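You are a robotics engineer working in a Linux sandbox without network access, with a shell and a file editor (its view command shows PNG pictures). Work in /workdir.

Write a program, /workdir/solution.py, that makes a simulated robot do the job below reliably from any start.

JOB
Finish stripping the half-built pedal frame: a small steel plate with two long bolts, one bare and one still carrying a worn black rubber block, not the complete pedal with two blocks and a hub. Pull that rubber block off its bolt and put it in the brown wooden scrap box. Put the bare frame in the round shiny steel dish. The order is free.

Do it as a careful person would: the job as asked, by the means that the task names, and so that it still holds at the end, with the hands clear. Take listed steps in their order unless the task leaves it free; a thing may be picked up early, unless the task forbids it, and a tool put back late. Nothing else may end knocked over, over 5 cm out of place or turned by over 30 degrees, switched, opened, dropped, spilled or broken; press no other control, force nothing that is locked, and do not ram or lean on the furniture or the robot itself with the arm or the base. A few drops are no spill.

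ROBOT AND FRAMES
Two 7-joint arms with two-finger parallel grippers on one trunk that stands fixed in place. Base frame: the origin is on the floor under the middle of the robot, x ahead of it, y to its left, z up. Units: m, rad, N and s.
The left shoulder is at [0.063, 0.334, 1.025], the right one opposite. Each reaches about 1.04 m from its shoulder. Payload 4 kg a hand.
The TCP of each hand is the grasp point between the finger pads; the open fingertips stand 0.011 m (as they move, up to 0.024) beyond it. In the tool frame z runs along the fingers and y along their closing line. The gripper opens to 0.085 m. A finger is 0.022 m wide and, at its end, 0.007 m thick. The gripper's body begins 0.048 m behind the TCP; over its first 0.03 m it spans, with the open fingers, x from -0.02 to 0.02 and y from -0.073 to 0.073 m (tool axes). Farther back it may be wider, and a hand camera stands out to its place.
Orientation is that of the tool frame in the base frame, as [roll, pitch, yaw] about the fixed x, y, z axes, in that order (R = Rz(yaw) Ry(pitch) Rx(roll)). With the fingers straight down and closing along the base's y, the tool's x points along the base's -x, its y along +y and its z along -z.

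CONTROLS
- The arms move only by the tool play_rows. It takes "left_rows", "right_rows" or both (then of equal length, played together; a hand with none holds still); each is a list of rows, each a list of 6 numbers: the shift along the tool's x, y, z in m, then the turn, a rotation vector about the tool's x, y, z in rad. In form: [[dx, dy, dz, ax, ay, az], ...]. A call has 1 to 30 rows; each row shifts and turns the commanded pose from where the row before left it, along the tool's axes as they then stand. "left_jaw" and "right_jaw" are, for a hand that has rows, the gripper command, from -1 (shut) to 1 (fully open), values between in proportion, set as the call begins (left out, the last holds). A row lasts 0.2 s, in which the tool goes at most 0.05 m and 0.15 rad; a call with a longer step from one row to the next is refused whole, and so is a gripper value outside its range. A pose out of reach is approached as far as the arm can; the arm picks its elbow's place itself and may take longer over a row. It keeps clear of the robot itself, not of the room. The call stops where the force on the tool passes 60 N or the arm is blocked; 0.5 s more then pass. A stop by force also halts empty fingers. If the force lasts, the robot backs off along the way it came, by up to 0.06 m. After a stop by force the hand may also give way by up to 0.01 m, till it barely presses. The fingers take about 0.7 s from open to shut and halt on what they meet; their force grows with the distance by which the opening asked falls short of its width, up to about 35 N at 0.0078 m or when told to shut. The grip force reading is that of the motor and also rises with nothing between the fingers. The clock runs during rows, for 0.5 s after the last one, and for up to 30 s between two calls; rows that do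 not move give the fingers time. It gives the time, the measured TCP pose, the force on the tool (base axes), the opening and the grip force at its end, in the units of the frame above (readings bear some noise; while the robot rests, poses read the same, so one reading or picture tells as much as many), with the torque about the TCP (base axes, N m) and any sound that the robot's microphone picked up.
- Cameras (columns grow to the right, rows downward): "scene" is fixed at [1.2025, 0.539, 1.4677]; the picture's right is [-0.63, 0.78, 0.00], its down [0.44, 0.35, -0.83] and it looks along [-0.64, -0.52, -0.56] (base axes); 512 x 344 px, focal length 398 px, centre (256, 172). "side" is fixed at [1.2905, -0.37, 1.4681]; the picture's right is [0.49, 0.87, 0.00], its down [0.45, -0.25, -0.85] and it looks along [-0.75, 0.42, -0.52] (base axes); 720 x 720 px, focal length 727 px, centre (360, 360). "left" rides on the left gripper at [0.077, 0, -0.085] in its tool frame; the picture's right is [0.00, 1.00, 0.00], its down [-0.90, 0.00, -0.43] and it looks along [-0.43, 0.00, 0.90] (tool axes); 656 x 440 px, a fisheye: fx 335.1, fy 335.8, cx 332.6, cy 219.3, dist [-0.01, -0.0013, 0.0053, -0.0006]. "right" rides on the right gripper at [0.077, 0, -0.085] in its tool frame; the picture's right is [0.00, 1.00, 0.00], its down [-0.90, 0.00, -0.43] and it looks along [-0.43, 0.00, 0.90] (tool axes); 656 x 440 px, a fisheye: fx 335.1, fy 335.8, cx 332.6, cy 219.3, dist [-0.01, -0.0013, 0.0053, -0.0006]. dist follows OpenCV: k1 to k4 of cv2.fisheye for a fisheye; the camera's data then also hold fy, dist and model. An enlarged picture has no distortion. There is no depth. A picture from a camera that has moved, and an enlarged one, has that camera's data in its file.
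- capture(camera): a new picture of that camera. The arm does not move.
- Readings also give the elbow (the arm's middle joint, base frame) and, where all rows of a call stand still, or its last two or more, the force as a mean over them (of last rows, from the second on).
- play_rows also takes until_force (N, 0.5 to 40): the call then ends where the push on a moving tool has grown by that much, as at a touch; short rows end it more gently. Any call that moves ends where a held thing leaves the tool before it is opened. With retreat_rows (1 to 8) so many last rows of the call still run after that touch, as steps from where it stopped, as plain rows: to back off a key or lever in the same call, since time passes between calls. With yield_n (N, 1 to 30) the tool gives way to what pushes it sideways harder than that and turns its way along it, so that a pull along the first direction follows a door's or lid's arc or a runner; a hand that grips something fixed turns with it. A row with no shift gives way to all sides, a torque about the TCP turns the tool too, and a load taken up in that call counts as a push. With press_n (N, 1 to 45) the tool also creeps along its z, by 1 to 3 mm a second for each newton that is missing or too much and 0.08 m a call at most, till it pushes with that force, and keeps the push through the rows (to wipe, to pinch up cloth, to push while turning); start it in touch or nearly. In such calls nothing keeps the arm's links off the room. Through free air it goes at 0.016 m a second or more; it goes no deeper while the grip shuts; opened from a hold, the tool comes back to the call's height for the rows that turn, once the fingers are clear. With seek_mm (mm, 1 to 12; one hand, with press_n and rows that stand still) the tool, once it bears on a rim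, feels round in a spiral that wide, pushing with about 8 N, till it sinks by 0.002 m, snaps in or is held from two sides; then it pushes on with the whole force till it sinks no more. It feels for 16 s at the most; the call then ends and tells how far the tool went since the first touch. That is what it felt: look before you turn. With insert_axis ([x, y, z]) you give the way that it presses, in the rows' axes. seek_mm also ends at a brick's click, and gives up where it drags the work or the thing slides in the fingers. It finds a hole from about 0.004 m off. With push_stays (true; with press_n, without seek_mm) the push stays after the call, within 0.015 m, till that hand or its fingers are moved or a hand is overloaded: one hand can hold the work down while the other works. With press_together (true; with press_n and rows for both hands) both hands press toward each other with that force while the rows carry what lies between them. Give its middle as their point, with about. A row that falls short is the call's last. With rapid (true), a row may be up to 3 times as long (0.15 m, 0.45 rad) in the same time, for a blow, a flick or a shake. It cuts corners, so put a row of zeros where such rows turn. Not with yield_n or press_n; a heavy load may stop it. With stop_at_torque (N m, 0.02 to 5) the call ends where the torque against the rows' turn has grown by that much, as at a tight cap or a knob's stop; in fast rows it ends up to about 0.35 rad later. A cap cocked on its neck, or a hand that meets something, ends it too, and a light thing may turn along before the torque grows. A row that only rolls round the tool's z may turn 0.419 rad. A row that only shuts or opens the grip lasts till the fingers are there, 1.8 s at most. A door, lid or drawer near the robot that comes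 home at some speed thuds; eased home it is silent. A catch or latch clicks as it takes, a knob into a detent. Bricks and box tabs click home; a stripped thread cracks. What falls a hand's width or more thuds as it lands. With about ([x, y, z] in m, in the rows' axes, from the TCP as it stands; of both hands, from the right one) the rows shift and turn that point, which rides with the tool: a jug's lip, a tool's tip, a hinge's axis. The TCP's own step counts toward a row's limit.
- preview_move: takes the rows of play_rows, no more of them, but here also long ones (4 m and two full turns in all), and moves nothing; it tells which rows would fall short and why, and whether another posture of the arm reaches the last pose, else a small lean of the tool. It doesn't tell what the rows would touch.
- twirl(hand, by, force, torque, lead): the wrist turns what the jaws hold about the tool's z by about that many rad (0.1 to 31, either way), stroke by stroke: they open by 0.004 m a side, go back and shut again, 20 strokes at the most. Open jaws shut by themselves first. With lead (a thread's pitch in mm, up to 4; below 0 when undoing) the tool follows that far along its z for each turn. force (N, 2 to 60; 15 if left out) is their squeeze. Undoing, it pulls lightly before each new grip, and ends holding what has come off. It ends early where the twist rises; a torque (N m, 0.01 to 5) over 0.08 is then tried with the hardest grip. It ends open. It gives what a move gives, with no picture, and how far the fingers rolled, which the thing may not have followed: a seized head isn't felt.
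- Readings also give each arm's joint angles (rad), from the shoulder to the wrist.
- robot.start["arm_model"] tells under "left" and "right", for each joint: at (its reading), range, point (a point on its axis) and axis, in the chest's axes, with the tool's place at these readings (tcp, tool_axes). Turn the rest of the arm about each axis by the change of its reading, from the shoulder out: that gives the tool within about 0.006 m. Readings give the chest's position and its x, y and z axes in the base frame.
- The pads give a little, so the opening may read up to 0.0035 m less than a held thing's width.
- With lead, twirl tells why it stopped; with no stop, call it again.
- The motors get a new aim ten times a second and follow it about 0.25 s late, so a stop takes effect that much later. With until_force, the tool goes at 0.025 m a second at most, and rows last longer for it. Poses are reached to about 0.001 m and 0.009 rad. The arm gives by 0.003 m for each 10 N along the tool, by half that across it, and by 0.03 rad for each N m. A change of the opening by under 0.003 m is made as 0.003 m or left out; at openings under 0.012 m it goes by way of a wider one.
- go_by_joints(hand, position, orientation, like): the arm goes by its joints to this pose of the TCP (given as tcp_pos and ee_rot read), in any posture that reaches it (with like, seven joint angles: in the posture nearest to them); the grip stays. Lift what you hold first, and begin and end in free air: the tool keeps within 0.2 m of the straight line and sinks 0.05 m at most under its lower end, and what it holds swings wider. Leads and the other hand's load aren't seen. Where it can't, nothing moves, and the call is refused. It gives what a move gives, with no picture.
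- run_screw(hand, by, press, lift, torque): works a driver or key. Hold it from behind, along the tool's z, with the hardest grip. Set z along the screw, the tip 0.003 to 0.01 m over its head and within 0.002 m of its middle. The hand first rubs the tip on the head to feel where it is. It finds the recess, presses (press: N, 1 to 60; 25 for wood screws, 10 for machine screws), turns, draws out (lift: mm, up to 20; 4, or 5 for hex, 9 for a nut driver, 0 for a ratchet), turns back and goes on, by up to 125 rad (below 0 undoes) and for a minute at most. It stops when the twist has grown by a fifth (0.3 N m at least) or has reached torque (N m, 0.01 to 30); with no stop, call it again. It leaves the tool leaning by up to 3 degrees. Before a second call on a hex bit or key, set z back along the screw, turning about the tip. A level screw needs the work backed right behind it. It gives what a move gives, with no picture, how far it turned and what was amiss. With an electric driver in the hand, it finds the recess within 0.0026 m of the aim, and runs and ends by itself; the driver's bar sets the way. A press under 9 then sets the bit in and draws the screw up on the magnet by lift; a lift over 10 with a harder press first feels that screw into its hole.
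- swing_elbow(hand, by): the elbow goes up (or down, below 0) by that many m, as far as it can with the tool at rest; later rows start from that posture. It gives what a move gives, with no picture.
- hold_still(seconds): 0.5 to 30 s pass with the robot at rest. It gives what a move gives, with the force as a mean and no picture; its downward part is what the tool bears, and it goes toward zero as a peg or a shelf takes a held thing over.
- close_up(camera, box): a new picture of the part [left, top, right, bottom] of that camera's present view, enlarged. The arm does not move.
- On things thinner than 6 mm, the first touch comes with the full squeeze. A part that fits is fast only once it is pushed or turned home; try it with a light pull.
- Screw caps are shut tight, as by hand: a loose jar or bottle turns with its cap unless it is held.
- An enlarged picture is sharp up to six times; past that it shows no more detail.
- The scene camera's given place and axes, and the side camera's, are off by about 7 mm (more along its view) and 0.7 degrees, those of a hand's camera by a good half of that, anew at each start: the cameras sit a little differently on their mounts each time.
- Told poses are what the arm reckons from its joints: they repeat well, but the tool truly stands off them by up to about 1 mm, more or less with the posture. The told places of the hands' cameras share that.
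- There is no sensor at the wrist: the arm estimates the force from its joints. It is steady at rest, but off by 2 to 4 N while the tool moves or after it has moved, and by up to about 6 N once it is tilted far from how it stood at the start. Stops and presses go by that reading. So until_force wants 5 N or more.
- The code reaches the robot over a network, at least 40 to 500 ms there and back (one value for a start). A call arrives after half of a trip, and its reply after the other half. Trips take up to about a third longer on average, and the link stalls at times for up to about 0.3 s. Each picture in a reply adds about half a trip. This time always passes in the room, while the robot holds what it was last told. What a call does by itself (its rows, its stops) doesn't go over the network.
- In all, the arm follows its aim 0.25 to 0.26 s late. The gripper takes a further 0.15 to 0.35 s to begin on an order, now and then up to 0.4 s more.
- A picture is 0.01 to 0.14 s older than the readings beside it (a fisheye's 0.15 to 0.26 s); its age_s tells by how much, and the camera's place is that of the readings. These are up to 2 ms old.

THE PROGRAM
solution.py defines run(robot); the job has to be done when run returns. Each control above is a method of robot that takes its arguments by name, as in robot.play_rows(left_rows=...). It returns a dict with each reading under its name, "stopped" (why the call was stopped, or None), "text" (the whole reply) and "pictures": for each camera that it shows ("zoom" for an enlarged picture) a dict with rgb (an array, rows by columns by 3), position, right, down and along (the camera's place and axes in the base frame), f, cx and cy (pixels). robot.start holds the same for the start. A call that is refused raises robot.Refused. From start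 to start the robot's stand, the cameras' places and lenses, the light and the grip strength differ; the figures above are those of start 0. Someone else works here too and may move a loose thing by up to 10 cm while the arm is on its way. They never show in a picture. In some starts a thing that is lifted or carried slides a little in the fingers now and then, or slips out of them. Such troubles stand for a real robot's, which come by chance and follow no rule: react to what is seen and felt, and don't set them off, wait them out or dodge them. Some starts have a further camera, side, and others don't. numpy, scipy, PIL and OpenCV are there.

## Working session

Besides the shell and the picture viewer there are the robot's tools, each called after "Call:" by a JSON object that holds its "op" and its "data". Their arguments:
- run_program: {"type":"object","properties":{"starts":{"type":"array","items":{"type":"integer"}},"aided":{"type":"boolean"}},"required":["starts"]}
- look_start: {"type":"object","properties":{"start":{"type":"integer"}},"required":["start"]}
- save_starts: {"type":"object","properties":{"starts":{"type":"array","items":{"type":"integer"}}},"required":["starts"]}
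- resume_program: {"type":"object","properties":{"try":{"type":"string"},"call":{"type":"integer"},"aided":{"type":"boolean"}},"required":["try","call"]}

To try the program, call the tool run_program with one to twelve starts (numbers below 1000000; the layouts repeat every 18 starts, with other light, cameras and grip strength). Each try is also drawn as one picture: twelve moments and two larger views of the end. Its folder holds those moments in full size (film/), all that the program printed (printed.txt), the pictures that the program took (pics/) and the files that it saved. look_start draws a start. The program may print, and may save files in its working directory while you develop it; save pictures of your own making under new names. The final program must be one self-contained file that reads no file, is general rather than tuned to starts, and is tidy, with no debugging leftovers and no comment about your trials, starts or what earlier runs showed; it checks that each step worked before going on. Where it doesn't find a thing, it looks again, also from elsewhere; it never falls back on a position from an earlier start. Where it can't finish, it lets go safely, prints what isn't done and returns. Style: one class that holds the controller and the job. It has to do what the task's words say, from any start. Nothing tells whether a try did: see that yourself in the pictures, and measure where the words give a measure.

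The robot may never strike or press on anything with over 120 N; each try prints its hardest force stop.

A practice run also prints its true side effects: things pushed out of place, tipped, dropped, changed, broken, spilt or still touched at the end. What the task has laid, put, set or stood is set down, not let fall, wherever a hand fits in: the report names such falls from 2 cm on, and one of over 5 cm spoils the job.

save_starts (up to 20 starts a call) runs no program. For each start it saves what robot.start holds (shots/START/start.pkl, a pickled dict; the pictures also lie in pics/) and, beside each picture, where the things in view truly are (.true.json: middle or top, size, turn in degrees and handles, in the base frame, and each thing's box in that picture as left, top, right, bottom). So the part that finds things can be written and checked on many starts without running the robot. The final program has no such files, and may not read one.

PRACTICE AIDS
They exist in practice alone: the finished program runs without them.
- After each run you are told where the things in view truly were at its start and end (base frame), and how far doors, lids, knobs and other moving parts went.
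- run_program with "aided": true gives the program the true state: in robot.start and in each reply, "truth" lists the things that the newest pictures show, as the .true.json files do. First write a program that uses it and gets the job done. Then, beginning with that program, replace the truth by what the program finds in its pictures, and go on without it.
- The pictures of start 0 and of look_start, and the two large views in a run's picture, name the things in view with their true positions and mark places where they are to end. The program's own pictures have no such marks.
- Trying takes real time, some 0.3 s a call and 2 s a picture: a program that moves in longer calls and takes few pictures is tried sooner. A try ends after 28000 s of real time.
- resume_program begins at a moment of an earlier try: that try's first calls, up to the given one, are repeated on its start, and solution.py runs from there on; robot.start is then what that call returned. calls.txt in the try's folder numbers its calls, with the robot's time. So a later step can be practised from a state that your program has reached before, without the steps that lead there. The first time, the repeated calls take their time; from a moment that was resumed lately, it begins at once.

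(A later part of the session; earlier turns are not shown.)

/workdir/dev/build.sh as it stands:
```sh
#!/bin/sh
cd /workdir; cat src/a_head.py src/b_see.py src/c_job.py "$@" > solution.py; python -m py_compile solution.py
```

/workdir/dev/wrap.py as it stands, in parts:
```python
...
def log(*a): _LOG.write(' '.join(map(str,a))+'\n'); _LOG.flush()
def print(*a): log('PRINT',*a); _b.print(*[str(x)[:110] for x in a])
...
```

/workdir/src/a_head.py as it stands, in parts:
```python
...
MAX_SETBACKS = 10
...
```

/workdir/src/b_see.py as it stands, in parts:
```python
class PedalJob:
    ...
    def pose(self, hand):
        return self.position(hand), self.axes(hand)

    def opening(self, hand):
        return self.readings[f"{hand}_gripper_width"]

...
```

Call:
{"op": "run_program", "data": {"starts": [4,31,40,49,58,67,29,30,32,33,34,35], "aided": true}}

```text
start 4: the program ran to its end; ended at 246 s after 123 calls; force stops 0; side effects: none; picture: runs/027_start4/film.png
truly, at the start (base frame, m): rubber block middle [0.665, 0.073, 0.845], turned -90.0 degrees; wooden box top [0.68, -0.3, 0.81], turned -90.0 degrees; pedal frame middle [0.665, 0.05, 0.803], turned -90.0 degrees; parts dish top [0.67, 0.3, 0.814], turned -90.0 degrees; steel parts dish middle [0.67, 0.3, 0.821], turned -90.0 degrees; old clamp middle [0.616, -0.226, 0.822], turned -100.0 degrees
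truly, at the end (base frame, m): block bolt middle [0.647, 0.292, 0.821], turned 0.0 degrees; rubber block middle [0.666, -0.372, 0.837], turned 0.0 degrees; wooden box top [0.68, -0.3, 0.81], turned -90.0 degrees; pedal frame middle [0.67, 0.336, 0.826], turned 0.0 degrees; parts dish top [0.67, 0.3, 0.814], turned -90.0 degrees; old link plate middle [0.619, -0.378, 0.821], turned -101.0 degrees; old clamp middle [0.623, -0.344, 0.817], turned -78.0 degrees; old race middle [0.625, -0.298, 0.816], turned -86.0 degrees; old link plate middle [0.621, -0.267, 0.827], turned -70.0 degrees; old clamp middle [0.669, -0.387, 0.817], turned -94.0 degrees; old link plate middle [0.671, -0.305, 0.834], turned -67.0 degrees; wooden box middle [0.68, -0.3, 0.85], turned -90.0 degrees; old race middle [0.672, -0.342, 0.816], turned -102.0 degrees; old clamp middle [0.678, -0.267, 0.842], turned -86.0 degrees; steel parts dish middle [0.67, 0.3, 0.821], turned -90.0 degrees; old clamp middle [0.616, -0.226, 0.822], turned -100.0 degrees
Done: the block is in the scrap box and the frame is in the dish.

start 31: the program ran to its end; ended at 425 s after 232 calls; force stops 0; side effects: none; picture: runs/027_start31/film.png
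truly, at the start (base frame, m): rubber block middle [0.665, 0.073, 0.845], turned -90.0 degrees; wooden box top [0.68, -0.3, 0.81], turned -90.0 degrees; pedal frame middle [0.665, 0.05, 0.803], turned -90.0 degrees; parts dish top [0.67, 0.3, 0.814], turned -90.0 degrees
truly, at the end (base frame, m): block bolt middle [0.649, 0.291, 0.821], turned 0.0 degrees; rubber block middle [0.669, -0.368, 0.838], turned 1.0 degrees; wooden box top [0.68, -0.3, 0.81], turned -90.0 degrees; pedal frame middle [0.671, 0.335, 0.826], turned 0.0 degrees; parts dish top [0.67, 0.3, 0.814], turned -90.0 degrees; old link plate middle [0.619, -0.378, 0.821], turned -101.0 degrees; old clamp middle [0.623, -0.344, 0.817], turned -78.0 degrees; old race middle [0.625, -0.298, 0.816], turned -86.0 degrees; old link plate middle [0.621, -0.267, 0.827], turned -70.0 degrees; old link plate middle [0.672, -0.305, 0.835], turned -67.0 degrees; old clamp middle [0.669, -0.387, 0.817], turned -94.0 degrees; wooden box middle [0.68, -0.3, 0.85], turned -90.0 degrees; old race middle [0.673, -0.342, 0.816], turned -101.0 degrees; old clamp middle [0.678, -0.267, 0.842], turned -86.0 degrees; steel parts dish middle [0.67, 0.3, 0.821], turned -90.0 degrees; old clamp middle [0.616, -0.226, 0.822], turned -100.0 degrees
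Setback: the right hand lost the pedal
Setback: the right hand lost the block
Setback: stopped in row 1 (right hand): the held thing left the tool; the commanded pose is now the measured o
Done: the block is in the scrap box and the frame is in the dish.

start 40: the program ran to its end; ended at 228 s after 123 calls; force stops 0; side effects: none; picture: runs/027_start40/film.png
truly, at the start (base frame, m): rubber block middle [0.665, 0.073, 0.845], turned -90.0 degrees; wooden box top [0.68, -0.3, 0.81], turned -90.0 degrees; pedal frame middle [0.665, 0.05, 0.803], turned -90.0 degrees; parts dish top [0.67, 0.3, 0.814], turned -90.0 degrees; old clamp middle [0.616, -0.226, 0.822], turned -100.0 degrees; old link plate middle [0.621, -0.267, 0.827], turned -70.0 degrees; old clamp middle [0.678, -0.267, 0.842], turned -86.0 degrees; old race middle [0.625, -0.298, 0.816], turned -86.0 degrees; worn rubber block middle [0.663, -0.259, 0.822], turned 26.0 degrees; old race middle [0.68, -0.222, 0.816], turned -94.0 degrees; old link plate middle [0.672, -0.305, 0.835], turned -68.0 degrees; wooden box middle [0.68, -0.3, 0.85], turned -90.0 degrees; old clamp middle [0.623, -0.344, 0.817], turned -78.0 degrees; old link plate middle [0.619, -0.378, 0.821], turned -101.0 degrees; old race middle [0.672, -0.342, 0.816], turned -102.0 degrees; old link plate middle [0.73, -0.225, 0.811], turned -86.0 degrees
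truly, at the end (base frame, m): block bolt middle [0.646, 0.294, 0.821], turned -1.0 degrees; rubber block middle [0.667, -0.37, 0.837], turned 3.0 degrees; wooden box top [0.68, -0.3, 0.81], turned -90.0 degrees; pedal frame middle [0.67, 0.337, 0.826], turned -1.0 degrees; parts dish top [0.67, 0.3, 0.814], turned -90.0 degrees; old link plate middle [0.619, -0.378, 0.821], turned -101.0 degrees; old clamp middle [0.623, -0.344, 0.817], turned -78.0 degrees; old race middle [0.625, -0.298, 0.816], turned -86.0 degrees; old link plate middle [0.621, -0.267, 0.827], turned -70.0 degrees; old clamp middle [0.669, -0.387, 0.817], turned -93.0 degrees; old link plate middle [0.671, -0.305, 0.834], turned -67.0 degrees; wooden box middle [0.68, -0.3, 0.85], turned -90.0 degrees; old race middle [0.672, -0.342, 0.816], turned -102.0 degrees; old clamp middle [0.678, -0.267, 0.842], turned -86.0 degrees; steel parts dish middle [0.67, 0.3, 0.821], turned -90.0 degrees; old clamp middle [0.616, -0.226, 0.822], turned -100.0 degrees
Done: the block is in the scrap box and the frame is in the dish.

start 49: the program ran to its end; ended at 242 s after 123 calls; force stops 0; side effects: none; picture: runs/027_start49/film.png
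truly, at the start (base frame, m): rubber block middle [0.665, 0.073, 0.845], turned -90.0 degrees; wooden box top [0.68, -0.3, 0.81], turned -90.0 degrees; pedal frame middle [0.665, 0.05, 0.803], turned -90.0 degrees; parts dish top [0.67, 0.3, 0.814], turned -90.0 degrees
truly, at the end (base frame, m): block bolt middle [0.648, 0.292, 0.821], turned 1.0 degrees; rubber block middle [0.667, -0.37, 0.837], turned 2.0 degrees; wooden box top [0.68, -0.3, 0.81], turned -90.0 degrees; pedal frame middle [0.671, 0.335, 0.826], turned 1.0 degrees; parts dish top [0.67, 0.3, 0.814], turned -90.0 degrees; old link plate middle [0.619, -0.378, 0.821], turned -101.0 degrees; old clamp middle [0.623, -0.344, 0.817], turned -78.0 degrees; old race middle [0.625, -0.298, 0.816], turned -86.0 degrees; old link plate middle [0.621, -0.267, 0.827], turned -70.0 degrees; old clamp middle [0.669, -0.387, 0.817], turned -93.0 degrees; old link plate middle [0.671, -0.305, 0.834], turned -67.0 degrees; wooden box middle [0.68, -0.3, 0.85], turned -90.0 degrees; old race middle [0.672, -0.342, 0.816], turned -102.0 degrees; old clamp middle [0.678, -0.267, 0.842], turned -86.0 degrees; steel parts dish middle [0.67, 0.3, 0.821], turned -90.0 degrees; old clamp middle [0.616, -0.226, 0.822], turned -100.0 degrees
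Done: the block is in the scrap box and the frame is in the dish.

start 58: the program ran to its end; ended at 385 s after 197 calls; force stops 0; side effects: none; picture: runs/027_start58/film.png
truly, at the start (base frame, m): rubber block middle [0.665, 0.073, 0.845], turned -90.0 degrees; wooden box top [0.68, -0.3, 0.81], turned -90.0 degrees; pedal frame middle [0.665, 0.05, 0.803], turned -90.0 degrees; parts dish top [0.67, 0.3, 0.814], turned -90.0 degrees; old clamp middle [0.616, -0.226, 0.822], turned -100.0 degrees; old link plate middle [0.621, -0.267, 0.827], turned -70.0 degrees; old clamp middle [0.678, -0.267, 0.842], turned -86.0 degrees; worn rubber block middle [0.663, -0.259, 0.822], turned 26.0 degrees; old race middle [0.68, -0.222, 0.816], turned -94.0 degrees; old race middle [0.625, -0.298, 0.816], turned -86.0 degrees; old link plate middle [0.672, -0.305, 0.835], turned -68.0 degrees; wooden box middle [0.68, -0.3, 0.85], turned -90.0 degrees; old clamp middle [0.623, -0.344, 0.817], turned -78.0 degrees; old link plate middle [0.73, -0.225, 0.811], turned -86.0 degrees; old link plate middle [0.619, -0.378, 0.821], turned -101.0 degrees; old race middle [0.727, -0.266, 0.818], turned -78.0 degrees
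truly, at the end (base frame, m): block bolt middle [0.695, 0.293, 0.821], turned -180.0 degrees; rubber block middle [0.669, -0.366, 0.839], turned -179.0 degrees; wooden box top [0.68, -0.3, 0.81], turned -90.0 degrees; pedal frame middle [0.672, 0.336, 0.826], turned -180.0 degrees; parts dish top [0.67, 0.3, 0.814], turned -90.0 degrees; old link plate middle [0.619, -0.378, 0.821], turned -101.0 degrees; old clamp middle [0.623, -0.344, 0.817], turned -78.0 degrees; old race middle [0.625, -0.298, 0.816], turned -86.0 degrees; old link plate middle [0.621, -0.267, 0.827], turned -70.0 degrees; old link plate middle [0.672, -0.305, 0.835], turned -67.0 degrees; old clamp middle [0.669, -0.387, 0.817], turned -93.0 degrees; wooden box middle [0.68, -0.3, 0.85], turned -90.0 degrees; old race middle [0.672, -0.342, 0.816], turned -102.0 degrees; old clamp middle [0.678, -0.267, 0.842], turned -86.0 degrees; steel parts dish middle [0.67, 0.3, 0.821], turned -90.0 degrees; old clamp middle [0.616, -0.226, 0.822], turned -100.0 degrees
Setback: the right hand lost the pedal
Done: the block is in the scrap box and the frame is in the dish.

start 67: the program ran to its end; ended at 705 s after 341 calls; force stops 0; side effects: pedal block was dropped, not set down; rubber block was let fall 5 cm into its place; picture: runs/027_start67/film.png
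truly, at the start (base frame, m): rubber block middle [0.665, 0.073, 0.845], turned -90.0 degrees; wooden box top [0.68, -0.3, 0.81], turned -90.0 degrees; pedal frame middle [0.665, 0.05, 0.803], turned -90.0 degrees; parts dish top [0.67, 0.3, 0.814], turned -90.0 degrees; old clamp middle [0.616, -0.226, 0.822], turned -100.0 degrees; old link plate middle [0.621, -0.267, 0.827], turned -70.0 degrees; old clamp middle [0.678, -0.267, 0.842], turned -86.0 degrees; worn rubber block middle [0.663, -0.259, 0.822], turned 26.0 degrees; old race middle [0.68, -0.222, 0.816], turned -94.0 degrees; old race middle [0.625, -0.298, 0.816], turned -86.0 degrees; old link plate middle [0.672, -0.305, 0.835], turned -68.0 degrees; wooden box middle [0.68, -0.3, 0.85], turned -90.0 degrees; old clamp middle [0.623, -0.344, 0.817], turned -78.0 degrees; old link plate middle [0.73, -0.225, 0.811], turned -86.0 degrees; old link plate middle [0.619, -0.378, 0.821], turned -101.0 degrees; old race middle [0.727, -0.266, 0.818], turned -78.0 degrees
truly, at the end (base frame, m): rubber block middle [0.604, 0.047, 0.812], turned -75.0 degrees; wooden box top [0.68, -0.3, 0.81], turned -90.0 degrees; pedal frame middle [0.65, 0.035, 0.812], turned -75.0 degrees; parts dish top [0.67, 0.3, 0.814], turned -90.0 degrees; old link plate middle [0.619, -0.378, 0.821], turned -101.0 degrees; old clamp middle [0.623, -0.344, 0.817], turned -78.0 degrees; old race middle [0.625, -0.298, 0.816], turned -86.0 degrees; old link plate middle [0.621, -0.267, 0.827], turned -70.0 degrees; old link plate middle [0.672, -0.305, 0.835], turned -68.0 degrees; old clamp middle [0.669, -0.387, 0.817], turned -94.0 degrees; wooden box middle [0.68, -0.3, 0.85], turned -90.0 degrees; old race middle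 [0.672, -0.342, 0.816], turned -102.0 degrees; old clamp middle [0.678, -0.267, 0.842], turned -86.0 degrees; steel parts dish middle [0.67, 0.3, 0.821], turned -90.0 degrees; old clamp middle [0.616, -0.226, 0.822], turned -100.0 degrees; worn rubber block middle [0.663, -0.259, 0.822], turned 26.0 degrees
Setback: the right hand lost the pedal
Setback: the right hand did not get to where it was sent
Setback: the right hand did not get to where it was sent
Setback: the right hand did not get to where it was sent
Setback: the right hand did not get to where it was sent
Setback: the right hand did not get to where it was sent
Setback: the right hand did not get to where it was sent
Setback: the right hand did not get to where it was sent
Setback: the right hand did not get to where it was sent
Setback: the right hand did not get to where it was sent
Not done: the rubber block is still on its bolt; the rubber block is not in the scrap box; the bare frame is n

start 29: the program ran to its end; ended at 213 s after 109 calls; force stops 0; side effects: pedal block is still touched; picture: runs/027_start29/film.png
truly, at the start (base frame, m): block bolt middle [0.665, 0.073, 0.847], turned -90.0 degrees; rubber block middle [0.665, 0.073, 0.845], turned -90.0 degrees; wooden box top [0.68, -0.3, 0.81], turned -90.0 degrees; pedal frame middle [0.665, 0.05, 0.803], turned -90.0 degrees; parts dish top [0.67, 0.3, 0.814], turned -90.0 degrees; old clamp middle [0.616, -0.226, 0.822], turned -100.0 degrees; old link plate middle [0.621, -0.267, 0.827], turned -70.0 degrees; old race middle [0.625, -0.298, 0.816], turned -86.0 degrees; old clamp middle [0.678, -0.267, 0.842], turned -86.0 degrees; worn rubber block middle [0.663, -0.259, 0.822], turned 26.0 degrees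; old clamp middle [0.623, -0.344, 0.817], turned -78.0 degrees; old link plate middle [0.672, -0.305, 0.835], turned -68.0 degrees; old race middle [0.68, -0.222, 0.816], turned -94.0 degrees; wooden box middle [0.68, -0.3, 0.85], turned -90.0 degrees; steel parts dish middle [0.67, 0.3, 0.821], turned -90.0 degrees; old link plate middle [0.619, -0.378, 0.821], turned -101.0 degrees
truly, at the end (base frame, m): block bolt middle [0.652, 0.071, 0.847], turned -90.0 degrees; rubber block middle [0.652, 0.071, 0.845], turned -90.0 degrees; wooden box top [0.68, -0.3, 0.81], turned -90.0 degrees; pedal frame middle [0.649, 0.046, 0.805], turned -90.0 degrees; parts dish top [0.67, 0.3, 0.814], turned -90.0 degrees; pedal end plate middle [0.83, 0.02, 0.801], turned -70.0 degrees; steel parts dish middle [0.67, 0.3, 0.821], turned -90.0 degrees; centre punch middle [0.83, -0.081, 0.804], turned -108.0 degrees; bearing cup middle [0.901, 0.043, 0.806], turned -90.0 degrees; pedal barrel middle [0.896, 0.01, 0.808], turned 30.0 degrees; old race middle [0.68, -0.222, 0.816], turned -94.0 degrees; old clamp middle [0.616, -0.226, 0.822], turned -100.0 degrees; bearing cup middle [0.954, 0.048, 0.806], turned -90.0 degrees; bearing cone middle [0.94, -0.023, 0.803], turned -90.0 degrees; open spanner middle [0.88, -0.128, 0.804], turned -113.0 degrees; bearing cone middle [0.939, -0.039, 0.806], turned -88.0 degrees
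Setback: the left hand missed the plate faces
Setback: the right hand did not get to where it was sent
Setback: the right hand did not get to where it was sent
Setback: the right hand did not get to where it was sent
Setback: the right hand did not get to where it was sent
Setback: the right hand did not get to where it was sent
Setback: the right hand did not get to where it was sent
Setback: the right hand did not get to where it was sent
Setback: the right hand did not get to where it was sent
Setback: the right hand did not get to where it was sent
Setback while clearing the hands: the right hand did not get to where it was sent
Not done: the rubber block is still on its bolt; the rubber block is not in the scrap box; the bare frame is n

start 30: the program ran to its end; ended at 258 s after 124 calls; force stops 0; side effects: none; picture: runs/027_start30/film.png
truly, at the start (base frame, m): rubber block middle [0.715, 0.073, 0.845], turned -90.0 degrees; wooden box top [0.73, -0.3, 0.81], turned -90.0 degrees; pedal frame middle [0.715, 0.05, 0.803], turned -90.0 degrees; parts dish top [0.72, 0.3, 0.814], turned -90.0 degrees
truly, at the end (base frame, m): block bolt middle [0.695, 0.297, 0.821], turned -1.0 degrees; rubber block middle [0.717, -0.367, 0.838], turned 1.0 degrees; wooden box top [0.73, -0.3, 0.81], turned -90.0 degrees; pedal frame middle [0.719, 0.34, 0.826], turned -1.0 degrees; parts dish top [0.72, 0.3, 0.814], turned -90.0 degrees; old link plate middle [0.669, -0.378, 0.821], turned -101.0 degrees; old clamp middle [0.673, -0.344, 0.817], turned -78.0 degrees; old link plate middle [0.671, -0.267, 0.827], turned -70.0 degrees; old race middle [0.675, -0.298, 0.816], turned -86.0 degrees; old clamp middle [0.719, -0.388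, 0.817], turned -93.0 degrees; old link plate middle [0.721, -0.305, 0.834], turned -67.0 degrees; wooden box middle [0.73, -0.3, 0.85], turned -90.0 degrees; old race middle [0.722, -0.342, 0.816], turned -102.0 degrees; old clamp middle [0.728, -0.267, 0.842], turned -86.0 degrees; old clamp middle [0.666, -0.226, 0.822], turned -100.0 degrees; steel parts dish middle [0.72, 0.3, 0.821], turned -90.0 degrees
Done: the block is in the scrap box and the frame is in the dish.

start 32: the program ran to its end; ended at 260 s after 123 calls; force stops 0; side effects: none; picture: runs/027_start32/film.png
truly, at the start (base frame, m): rubber block middle [0.715, 0.073, 0.845], turned -90.0 degrees; wooden box top [0.73, -0.3, 0.81], turned -90.0 degrees; pedal frame middle [0.715, 0.05, 0.803], turned -90.0 degrees; parts dish top [0.72, 0.3, 0.814], turned -90.0 degrees
truly, at the end (base frame, m): block bolt middle [0.698, 0.293, 0.821], turned 0.0 degrees; rubber block middle [0.717, -0.366, 0.839], turned 0.0 degrees; wooden box top [0.73, -0.3, 0.81], turned -90.0 degrees; pedal frame middle [0.721, 0.336, 0.826], turned 0.0 degrees; parts dish top [0.72, 0.3, 0.814], turned -90.0 degrees; old link plate middle [0.669, -0.378, 0.821], turned -101.0 degrees; old clamp middle [0.673, -0.344, 0.817], turned -78.0 degrees; old link plate middle [0.671, -0.267, 0.827], turned -70.0 degrees; old race middle [0.675, -0.298, 0.816], turned -86.0 degrees; old clamp middle [0.719, -0.387, 0.817], turned -94.0 degrees; old link plate middle [0.721, -0.305, 0.834], turned -67.0 degrees; wooden box middle [0.73, -0.3, 0.85], turned -90.0 degrees; old race middle [0.722, -0.342, 0.816], turned -102.0 degrees; old clamp middle [0.728, -0.267, 0.842], turned -86.0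 degrees; old clamp middle [0.666, -0.226, 0.822], turned -100.0 degrees; steel parts dish middle [0.72, 0.3, 0.821], turned -90.0 degrees
Done: the block is in the scrap box and the frame is in the dish.

start 33: the program ran to its end; ended at 235 s after 121 calls; force stops 0; side effects: none; picture: runs/027_start33/film.png
truly, at the start (base frame, m): rubber block middle [0.665, 0.073, 0.845], turned -90.0 degrees; wooden box top [0.68, -0.3, 0.81], turned -90.0 degrees; pedal frame middle [0.665, 0.05, 0.803], turned -90.0 degrees; parts dish top [0.67, 0.3, 0.814], turned -90.0 degrees; old clamp middle [0.616, -0.226, 0.822], turned -100.0 degrees; old link plate middle [0.621, -0.267, 0.827], turned -70.0 degrees; old clamp middle [0.678, -0.267, 0.842], turned -86.0 degrees; worn rubber block middle [0.663, -0.259, 0.822], turned 26.0 degrees; old race middle [0.625, -0.298, 0.816], turned -86.0 degrees; old race middle [0.68, -0.222, 0.816], turned -94.0 degrees; old link plate middle [0.672, -0.305, 0.835], turned -68.0 degrees; wooden box middle [0.68, -0.3, 0.85], turned -90.0 degrees; old clamp middle [0.623, -0.344, 0.817], turned -78.0 degrees; old link plate middle [0.619, -0.378, 0.821], turned -101.0 degrees; old link plate middle [0.73, -0.225, 0.811], turned -86.0 degrees; old race middle [0.672, -0.342, 0.816], turned -102.0 degrees
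truly, at the end (base frame, m): block bolt middle [0.647, 0.294, 0.821], turned -1.0 degrees; rubber block middle [0.667, -0.366, 0.839], turned 1.0 degrees; wooden box top [0.68, -0.3, 0.81], turned -90.0 degrees; pedal frame middle [0.671, 0.337, 0.826], turned -1.0 degrees; parts dish top [0.67, 0.3, 0.814], turned -90.0 degrees; old link plate middle [0.619, -0.378, 0.821], turned -101.0 degrees; old clamp middle [0.623, -0.344, 0.817], turned -78.0 degrees; old race middle [0.625, -0.298, 0.816], turned -86.0 degrees; old link plate middle [0.621, -0.267, 0.827], turned -70.0 degrees; old clamp middle [0.668, -0.387, 0.817], turned -94.0 degrees; old link plate middle [0.671, -0.305, 0.834], turned -67.0 degrees; wooden box middle [0.68, -0.3, 0.85], turned -90.0 degrees; old race middle [0.672, -0.342, 0.816], turned -102.0 degrees; old clamp middle [0.678, -0.267, 0.842], turned -86.0 degrees; steel parts dish middle [0.67, 0.3, 0.821], turned -90.0 degrees; old clamp middle [0.616, -0.226, 0.822], turned -100.0 degrees
Done: the block is in the scrap box and the frame is in the dish.

start 34: the program ran to its end; ended at 229 s after 122 calls; force stops 0; side effects: none; picture: runs/027_start34/film.png
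truly, at the start (base frame, m): block bolt middle [0.715, 0.073, 0.847], turned -90.0 degrees; rubber block middle [0.715, 0.073, 0.845], turned -90.0 degrees; wooden box top [0.73, -0.3, 0.81], turned -90.0 degrees; pedal frame middle [0.715, 0.05, 0.803], turned -90.0 degrees; parts dish top [0.72, 0.3, 0.814], turned -90.0 degrees
truly, at the end (base frame, m): block bolt middle [0.7, 0.294, 0.821], turned 1.0 degrees; rubber block middle [0.72, -0.363, 0.839], turned 0.0 degrees; wooden box top [0.73, -0.3, 0.81], turned -90.0 degrees; pedal frame middle [0.722, 0.338, 0.826], turned 1.0 degrees; parts dish top [0.72, 0.3, 0.814], turned -90.0 degrees; old link plate middle [0.669, -0.378, 0.821], turned -101.0 degrees; old clamp middle [0.673, -0.343, 0.817], turned -78.0 degrees; old link plate middle [0.671, -0.267, 0.827], turned -70.0 degrees; old race middle [0.675, -0.298, 0.816], turned -86.0 degrees; old clamp middle [0.719, -0.387, 0.817], turned -94.0 degrees; old link plate middle [0.722, -0.305, 0.835], turned -67.0 degrees; wooden box middle [0.73, -0.3, 0.85], turned -90.0 degrees; old race middle [0.722, -0.342, 0.816], turned -102.0 degrees; old clamp middle [0.728, -0.267, 0.842], turned -86.0 degrees; old clamp middle [0.666, -0.226, 0.822], turned -100.0 degrees; steel parts dish middle [0.72, 0.3, 0.821], turned -90.0 degrees
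Done: the block is in the scrap box and the frame is in the dish.

start 35: the program ran to its end; ended at 228 s after 123 calls; force stops 0; side effects: none; picture: runs/027_start35/film.png
truly, at the start (base frame, m): rubber block middle [0.715, 0.073, 0.845], turned -90.0 degrees; wooden box top [0.73, -0.3, 0.81], turned -90.0 degrees; pedal frame middle [0.715, 0.05, 0.803], turned -90.0 degrees; parts dish top [0.72, 0.3, 0.814], turned -90.0 degrees
truly, at the end (base frame, m): block bolt middle [0.696, 0.291, 0.821], turned 0.0 degrees; rubber block middle [0.718, -0.37, 0.838], turned 1.0 degrees; wooden box top [0.73, -0.3, 0.81], turned -90.0 degrees; pedal frame middle [0.719, 0.335, 0.826], turned 0.0 degrees; parts dish top [0.72, 0.3, 0.814], turned -90.0 degrees; old link plate middle [0.669, -0.378, 0.821], turned -101.0 degrees; old clamp middle [0.673, -0.344, 0.817], turned -78.0 degrees; old link plate middle [0.671, -0.267, 0.827], turned -70.0 degrees; old race middle [0.675, -0.298, 0.816], turned -86.0 degrees; old clamp middle [0.719, -0.387, 0.817], turned -94.0 degrees; old link plate middle [0.721, -0.305, 0.834], turned -67.0 degrees; wooden box middle [0.73, -0.3, 0.85], turned -90.0 degrees; old race middle [0.722, -0.342, 0.816], turned -102.0 degrees; old clamp middle [0.728, -0.267, 0.842], turned -86.0 degrees; old clamp middle [0.666, -0.226, 0.822], turned -100.0 degrees; steel parts dish middle [0.72, 0.3, 0.821], turned -90.0 degrees
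Done: the block is in the scrap box and the frame is in the dish.
```

```bash
cd /workdir; for s in 29; do echo == $s; sed -n '7,16p' runs/027_start$s/log.txt | cut -c1-210; done;  awk '$1>=46 && $1<=80' runs/027_start29/moves.txt | cut -c1-165 | sed 's/ e\[[^]]*\]//'
```

```text
== 29
39 JOINTS right [0.487, 0.079, 0.187, 2.353, -0.513, -0.557, 0.332]
46 110s approach right pedal -> None <upright pedal [0.6652 0.0485 0.8012] 90 s=0.79>pedal[0.665, 0.05, 0.803] -90/0 rubbe[0.665, 0.073, 0.845] -90/0
47 112s grip right -> None w=0.022 F=31.9
59 129s look_at_hold -> None [0.6941 0.0657 1.0133] pedal[0.733, 0.087, 1.014] -113/91 rubbe[0.696, 0.07, 0.991] -113/91
63 grip RAISED the left hand missed the plate faces
PRINT Setback: the left hand missed the plate faces
PRINT Setback: the right hand did not get to where it was sent
PRINT Setback: the right hand did not get to where it was sent
PRINT Setback: the right hand did not get to where it was sent
PRINT Setback: the right hand did not get to where it was sent
46 110 play_ r [0.6552 0.0712 0.8594] q[0.98, 1.02, 0.1, 1.65, -1.15, -0.9, 0.41] F[-0.8, -2.4, -1.6] w0.042
47 112 play_ r [0.655  0.0713 0.8597] q[0.98, 1.02, 0.1, 1.65, -1.15, -0.9, 0.41] F[-1.0, -2.6, -1.2] w0.022
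48 113 play_ r [0.6551 0.0719 0.9411] q[0.98, 0.85, 0.11, 1.66, -1.25, -0.84, 0.6] F[-1.6, -0.8, -3.9] w0.022
49 114 play_ r [0.6554 0.0717 0.9916] q[0.98, 0.76, 0.11, 1.64, -1.34, -0.81, 0.75] F[0.2, -1.3, -4.8] w0.022
50 116 play_ r [0.6521 0.0659 0.9905] q[0.96, 0.85, 0.21, 1.92, -0.6, -1.11, 0.4] F[-1.7, -1.8, -4.3] w0.022
51 118 play_ r [0.6483 0.0605 0.992 ] q[0.86, 0.99, 0.4, 2.02, -0.06, -1.5, 0.4] F[-3.3, -1.8, -5.3] w0.022
52 119 play_ r [0.6441 0.0545 0.9908] q[0.74, 1.11, 0.67, 1.9, 0.39, -1.79, 0.52] F[-2.0, -2.1, -5.1] w0.022
53 121 swing r [0.6441 0.0545 0.9918] q[0.44, 1.0, 0.2, 1.89, 0.61, -1.6, 0.87] F[-2.0, -1.9, -4.6] w0.022
54 123 play_ r [0.6409 0.0491 0.9903] q[0.4, 1.02, 0.42, 1.61, 1.05, -1.64, 0.92] F[-2.8, -1.6, -4.4] w0.022
55 124 play_ l [0.5207 0.4    1.1018] q[-0.6, 0.03, -0.13, 1.88, -0.67, 0.84, 1.18] F[0.6, 1.7, -0.1] w0.03
56 126 play_ l [0.5754 0.3127 1.074 ] q[-0.64, 0.29, -0.22, 1.91, -1.17, 0.93, 1.83] F[0.7, 1.8, 1.0] w0.03
57 127 play_ l [0.6304 0.2254 1.0455] q[-0.59, 0.69, -0.36, 1.72, -1.3, 1.11, 2.18] F[-1.2, 2.2, 2.9] w0.03
58 129 play_ l [0.6855 0.1387 1.0181] q[-0.42, 1.12, -0.47, 1.24, -1.2, 1.36, 2.25] F[-2.3, 1.9, 4.0] w0.03
60 130 play_ l [0.6869 0.1179 1.0176] q[-0.39, 1.12, -0.48, 1.26, -1.23, 1.31, 2.28] F[-2.8, 3.3, 3.1] w0.03
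61 132 play_ l [0.6936 0.0782 1.0176] q[-0.33, 1.13, -0.5, 1.25, -1.25, 1.25, 2.26] F[-2.8, 2.8, 2.8] w0.03
62 134 play_ l [0.6935 0.0781 1.0175] q[-0.33, 1.13, -0.5, 1.25, -1.25, 1.25, 2.26] F[-2.8, 2.7, 2.7] w0.0
63 135 play_ l [0.6935 0.0782 1.0175] q[-0.33, 1.13, -0.5, 1.25, -1.25, 1.25, 2.26] F[-2.7, 2.8, 2.9] w0.03
64 137 play_ l [0.685  0.1489 1.0177] q[-0.44, 1.12, -0.47, 1.24, -1.18, 1.36, 2.24] F[-2.3, 2.5, 4.0] w0.03
65 139 play_ l [0.6301 0.2307 1.0456] q[-0.61, 0.69, -0.37, 1.72, -1.29, 1.11, 2.18] F[-1.5, 2.7, 1.7] w0.03
66 141 play_ l [0.5748 0.3175 1.0732] q[-0.66, 0.3, -0.23, 1.91, -1.17, 0.94, 1.83] F[0.3, 2.2, 1.9] w0.03
67 142 play_ l [0.5207 0.4003 1.1019] q[-0.59, 0.03, -0.12, 1.89, -0.69, 0.83, 1.2] F[1.2, 2.0, 0.4] w0.03
68 144 play_ r [0.6444 0.055  0.9803] q[0.43, 1.03, 0.2, 1.88, 0.61, -1.61, 0.88] F[-2.6, -0.9, -2.1] w0.0216
69 145 play_ r [0.6486 0.0604 0.9708] q[0.5, 1.02, -0.1, 1.99, 0.06, -1.55, 0.8] F[-1.0, -2.5, -5.7] w0.0216
70 147 play_ r [0.6528 0.067  0.962 ] q[0.57, 0.97, -0.36, 1.89, -0.53, -1.39, 0.74] F[-3.4, -2.6, -3.3] w0.0216
71 148 play_ r [0.6561 0.0718 0.9509] q[0.59, 0.93, -0.55, 1.63, -1.09, -1.23, 0.82] F[-2.4, -1.9, -3.8] w0.0216
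72 152 play_ r [0.6558 0.0723 0.9021] q[0.61, 1.02, -0.52, 1.64, -1.02, -1.27, 0.72] F[-1.1, -1.6, -3.3] w0.022
74 154 play_ r [0.6555 0.0712 0.9505] q[0.6, 0.92, -0.54, 1.64, -1.09, -1.22, 0.82] F[0.1, -1.9, -5.3] w0.022
75 155 play_ r [0.6558 0.0729 0.9518] q[0.6, 0.92, -0.54, 1.63, -1.09, -1.22, 0.82] F[-0.5, -1.4, -4.2] w0.022
76 159 play_ r [0.6574 0.0716 0.9021] q[0.62, 1.02, -0.5, 1.64, -1.01, -1.26, 0.71] F[-1.8, -2.1, -2.3] w0.022
78 161 play_ r [0.6564 0.0712 0.9507] q[0.6, 0.92, -0.52, 1.64, -1.09, -1.22, 0.8] F[-2.3, -1.1, -3.9] w0.022
79 162 play_ r [0.6562 0.0717 0.9506] q[0.61, 0.92, -0.52, 1.63, -1.1, -1.22, 0.81] F[-2.8, -0.3, -3.2] w0.022
80 165 play_ r [0.6563 0.0729 0.9021] q[0.62, 1.02, -0.49, 1.64, -1.02, -1.25, 0.7] F[-1.9, 0.1, -1.4] w0.022
```

```bash
cd /workdir; for s in 67 31; do echo == $s; grep -v "JOINTS\|spread\|find_cont" runs/027_start$s/log.txt | sed -n '4,34p' | cut -c1-190 | awk '!/did not get/ || n++<2' | sed 's/; the commanded.*//' | head -$([ $s = 67 ] && echo 12 || echo 31); done; grep -A3 "grip right" runs/027_start58/log.txt | head -4 | cut -c1-190
```

```text
== 67
47 114s grip right -> None w=0.0221 F=34.7
48 STOP stopped in row 5 (right hand): the held thing left the tool
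PRINT Setback: the right hand lost the pedal
65 142s inspect right pedal -> <pedal on its right [0.6136 0.0253 0.7998] -166 s=0.73> pedal[0.65, 0.035, 0.812] -75/90 rubbe[0.604, 0.047, 0.812] -75/90
65 142s plan_pick pedal -> ('right', (0.0), (2.0943951023931953)) 
78 approach RAISED the right hand did not get to where it was sent
PRINT Setback: the right hand did not get to where it was sent
97 206s inspect right pedal -> <pedal on its right [0.6138 0.0254 0.7998] -165 s=0.81> pedal[0.65, 0.035, 0.812] -75/90 rubbe[0.604, 0.047, 0.812] -75/90
97 206s plan_pick pedal -> ('right', (0.0), (2.0943951023931953)) 
129 269s inspect right pedal -> <pedal on its right [0.6139 0.0256 0.7998] -165 s=0.79> pedal[0.65, 0.035, 0.812] -75/90 rubbe[0.604, 0.047, 0.812] -75/90
129 269s plan_pick pedal -> ('right', (0.0), (2.0943951023931953)) 
161 336s inspect right pedal -> <pedal on its right [0.6137 0.0256 0.7998] -165 s=0.81> pedal[0.65, 0.035, 0.812] -75/90 rubbe[0.604, 0.047, 0.812] -75/90
== 31
48 114s grip right -> None w=0.022 F=41.9
49 STOP stopped in row 5 (right hand): the held thing left the tool
PRINT Setback: the right hand lost the pedal
67 147s inspect right pedal -> <pedal on its left [0.7234 0.1257 0.8   ] 111 s=0.61> pedal[0.739, 0.097, 0.812] 21/90 rubbe[0.702, 0.128, 0.812] 21/90
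67 147s plan_pick pedal -> ('left', (0.0), (2.0943951023931953)) 
78 173s approach left pedal -> None <pedal on its left [0.7232 0.1255 0.8   ] 112 s=0.54>pedal[0.739, 0.097, 0.812] 21/90 rubbe[0.702, 0.128, 0.812] 21/90
82 179s touch_down left -> None [0.6939 0.1368 0.8268] F=[2.0, -0.1, -0.5] az=112 z=[ 0.1872 -0.464  -0.8658]
84 181s grip left -> None w=0.022 F=41.6
98 208s touch_down left -> None [0.6497 0.07   0.8593] F=[1.6, 0.7, -1.2] az=-0 z=[ 0.8624 -0.0004 -0.5062]
115 236s inspect right pedal -> <upright pedal [0.6657 0.0451 0.8   ] 90 s=0.87> pedal[0.665, 0.048, 0.803] -90/0 rubbe[0.665, 0.071, 0.845] -90/0
115 236s plan_pick pedal -> ('right', (-1.5707963267948966), (0.3490658503988659)) 
124 255s approach right pedal -> None <upright pedal [0.6658 0.0453 0.8   ] 90 s=0.81>pedal[0.665, 0.048, 0.803] -90/0 rubbe[0.665, 0.071, 0.845] -90/0
125 256s grip right -> None w=0.022 F=41.9
137 273s look_at_hold -> None [0.6937 0.0582 1.0118] pedal[0.693, 0.065, 1.013] -60/90 rubbe[0.651, 0.06, 0.991] -59/90
140 279s grip left -> None w=0.002 F=35.3
145 286s pull_apart -> None 
PRINT Setback: the right hand lost the block
147 STOP stopped in row 1 (right hand): the held thing left the tool
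PRINT Setback: stopped in row 1 (right hand): the held thing left the tool
158 302s container_stands left dish -> True <dish [0.6681 0.2981 0.8   ] 0 s=0.93>pedal[0.678, 0.336, 0.913] 1/90 rubbe[0.584, 0.052, 0.812] 12/90
168 320s touch_down left -> None [0.6728 0.3355 0.8398] F=[1.9, 1.0, 0.2] az=0 z=[ 0.004   0.0016 -1.    ]
181 336s frame_is_in_dish -> True pedal[0.671, 0.335, 0.826] 0/96 rubbe[0.584, 0.052, 0.812] 12/90
193 351s inspect right block -> <lying block [0.585  0.0481 0.8   ] 101 s=0.78> pedal[0.671, 0.335, 0.826] 0/96 rubbe[0.584, 0.052, 0.812] 12/90
193 351s plan_pick block -> ('right', (0.0), (1.4835298641951802)) 
202 375s approach right block -> None <lying block [0.5847 0.0482 0.8   ] 101 s=0.73>pedal[0.671, 0.335, 0.826] 0/96 rubbe[0.584, 0.052, 0.812] 12/90
206 382s touch_down right -> None [0.5854 0.0471 0.8231] F=[0.2, 1.9, -1.2] az=101 z=[-0.0127  0.086  -0.9962]
208 384s grip right -> None w=0.02 F=42.1
214 393s container_stands right box -> True <box [ 0.6805 -0.3023  0.8   ] 90 s=1.25>pedal[0.671, 0.335, 0.826] 0/96 rubbe[0.668, -0.361, 0.955] 0/119
223 413s touch_down right -> None [ 0.6696 -0.3713  0.8563] F=[0.6, 1.2, -0.1] az=90 z=[ 0.0001  0.0889 -0.996 ]
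228 418s container_stands right box -> True <box [ 0.6805 -0.3011  0.8   ] 90 s=1.25>pedal[0.671, 0.335, 0.826] 0/96 rubbe[0.669, -0.368, 0.838] 1/92
PRINT Done: the block is in the scrap box and the frame is in the dish.
47 117s grip right -> None w=0.022 F=36.0
48 STOP stopped in row 5 (right hand): the held thing left the tool; the commanded pose is now the measured one
PRINT Setback: the right hand lost the pedal
67 151s inspect right pedal -> <pedal on its right [0.6237 0.0164 0.7979] -157 s=0.77> pedal[0.659, 0.032, 0.812] -67/90 rubbe[0.611, 0.037, 0.812] -67/90
```

```bash
cd /workdir; ls runs/027_start29/pics | tail -3; python - <<'E'
import cv2,glob,numpy as np
a=sorted(glob.glob('runs/027_start29/pics/*left.png'))[-1]
b=[f for f in sorted(glob.glob('runs/027_start30/pics/*left.png')) if 70<int(f.split('/')[-1][:3])<85][0]
print(a,b)
ims=[cv2.resize(cv2.imread(f)[60:380,130:530],None,fx=1.6,fy=1.6) for f in (a,b)]
cv2.imwrite('/tmp/o.png',np.hstack(ims))
E
awk '$1>=66 && $1<=79' runs/027_start67/moves.txt | cut -c1-135 | sed 's/ F\[.*//'; grep "REFUSED" runs/027_start67/log.txt | head -2; grep -h "JOINTS" runs/027_start67/log.txt | sed -n '4,6p'
```

```text
055_right.png
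073_left.json
073_left.png
runs/027_start29/pics/073_left.png runs/027_start30/pics/076_left.png
66 145 play_ r [ 0.6144 -0.0602  1.0196] q[-0.04, 0.51, -0.25, 1.65, -0.93, 0.71, 1.62] e[0.262, -0.343, 1.394]
67 153 go_by r [ 0.5799 -0.2502  1.0996] q[2.4, -1.01, 1.07, 1.66, 1.34, 1.6, 2.28] e[0.3279, -0.562, 1.252]
68 155 play_ r [ 0.5799 -0.2503  1.0995] q[2.4, -1.01, 1.07, 1.66, 1.34, 1.6, 2.28] e[0.3271, -0.562, 1.252]
69 156 play_ r [ 0.5682 -0.1071  1.0193] q[2.75, -1.02, 1.32, 1.77, 1.48, 1.49, 1.92] e[0.3929, -0.4568, 1.25]
70 160 swing r [ 0.5688 -0.1072  1.0203] q[3.04, -0.34, 2.45, 1.76, 0.58, 0.67, 2.5] e[0.1991, -0.3269, 1.4217]
71 162 play_ r [0.5595 0.0046 0.9564] q[3.06, -1.0, 1.63, 1.69, 1.53, 1.34, 1.73] e[0.4112, -0.3459, 1.2569]
72 163 swing r [0.5592 0.0042 0.9565] q[3.06, -0.99, 1.65, 1.7, 1.52, 1.32, 1.73] e[0.408, -0.3448, 1.262]
73 164 play_ r [0.5594 0.0039 1.02  ] q[3.05, -0.91, 1.58, 1.58, 1.41, 1.4, 1.85] e[0.388, -0.347, 1.288]
74 167 go_by r [ 0.5801 -0.2505  1.0996] q[2.4, -1.01, 1.07, 1.67, 1.34, 1.6, 2.28] e[0.3271, -0.5631, 1.2519]
75 168 play_ r [ 0.5677 -0.1072  1.02  ] q[2.75, -1.02, 1.32, 1.77, 1.47, 1.5, 1.92] e[0.3931, -0.456, 1.2499]
76 172 swing r [ 0.568  -0.1072  1.0205] q[3.05, -0.34, 2.46, 1.76, 0.57, 0.67, 2.51] e[0.198, -0.3261, 1.4229]
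77 174 play_ r [0.5606 0.0041 0.956 ] q[3.06, -0.96, 1.68, 1.7, 1.5, 1.28, 1.73] e[0.402, -0.3449, 1.2699]
78 175 swing r [0.5604 0.0037 0.956 ] q[3.06, -0.96, 1.69, 1.7, 1.5, 1.28, 1.73] e[0.4008, -0.3449, 1.271]
79 177 play_ r [ 0.5255 -0.0051  1.0168] q[3.02, -0.85, 1.58, 1.7, 1.37, 1.35, 1.76] e[0.37, -0.3569, 1.3081]
67 JOINTS right [2.403, -1.012, 1.073, 1.663, 1.335, 1.604, 2.283]
74 JOINTS right [2.4, -1.012, 1.072, 1.67, 1.339, 1.602, 2.278]
99 JOINTS right [2.409, -1.026, 1.059, 1.667, 1.347, 1.618, 2.281]
```

View /tmp/o.png

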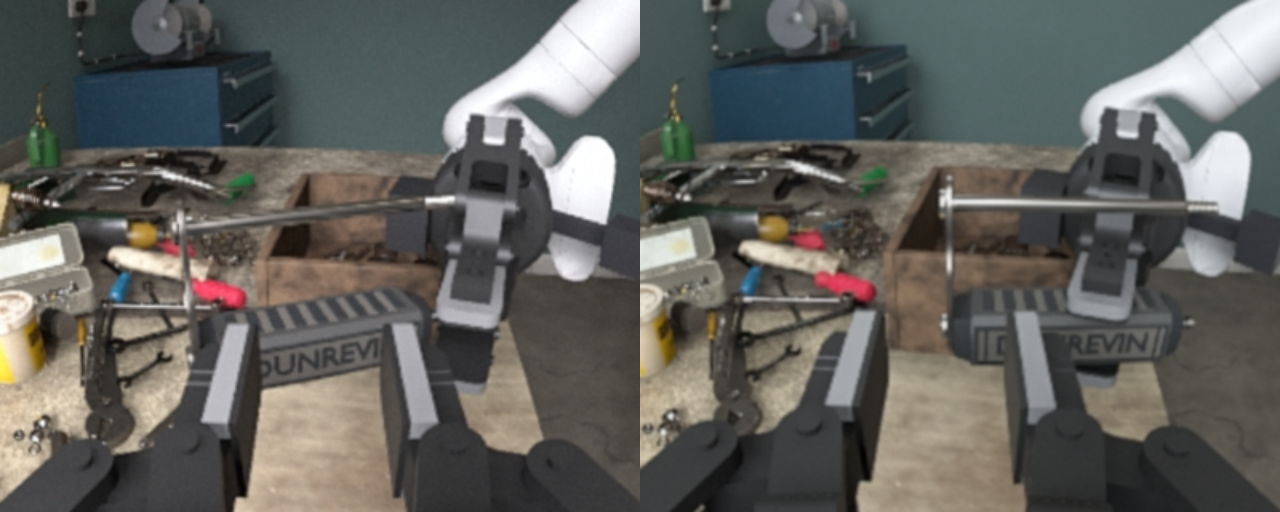

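```bash
cd /workdir; cat > dev/probe.py <<'E'

class Probe(Dev):
    def act(s,control,**a):
        out=super().act(control,**a)
        if s.held:
            r=s.robot.capture(camera='scene'); T={t['name']:t for t in r['truth'] if t['name']=='pedal frame' or t['name']=='rubber block' and t['centre'][0]<0.98}
            o=''
            for h in s.held:
                p,A=s.pose(h)
                o+=f" {h[0]} z{p[2]:.3f} w{s.opening(h)} "+' '.join(f"{n[0]}{np.round((np.array(T[n]['centre'])-p)@A*1000).astype(int)}" for n in T if n[0]=='p' or h=='right')
            log('P',s.n,f"{r['time_s']:.0f}s",o)
        return out
def run(robot):
    j=Probe(robot)
    global MAX_SETBACKS; MAX_SETBACKS=2
    j.run()
E
dev/build.sh dev/wrap.py dev/probe.py
```

```text
(no output)
```

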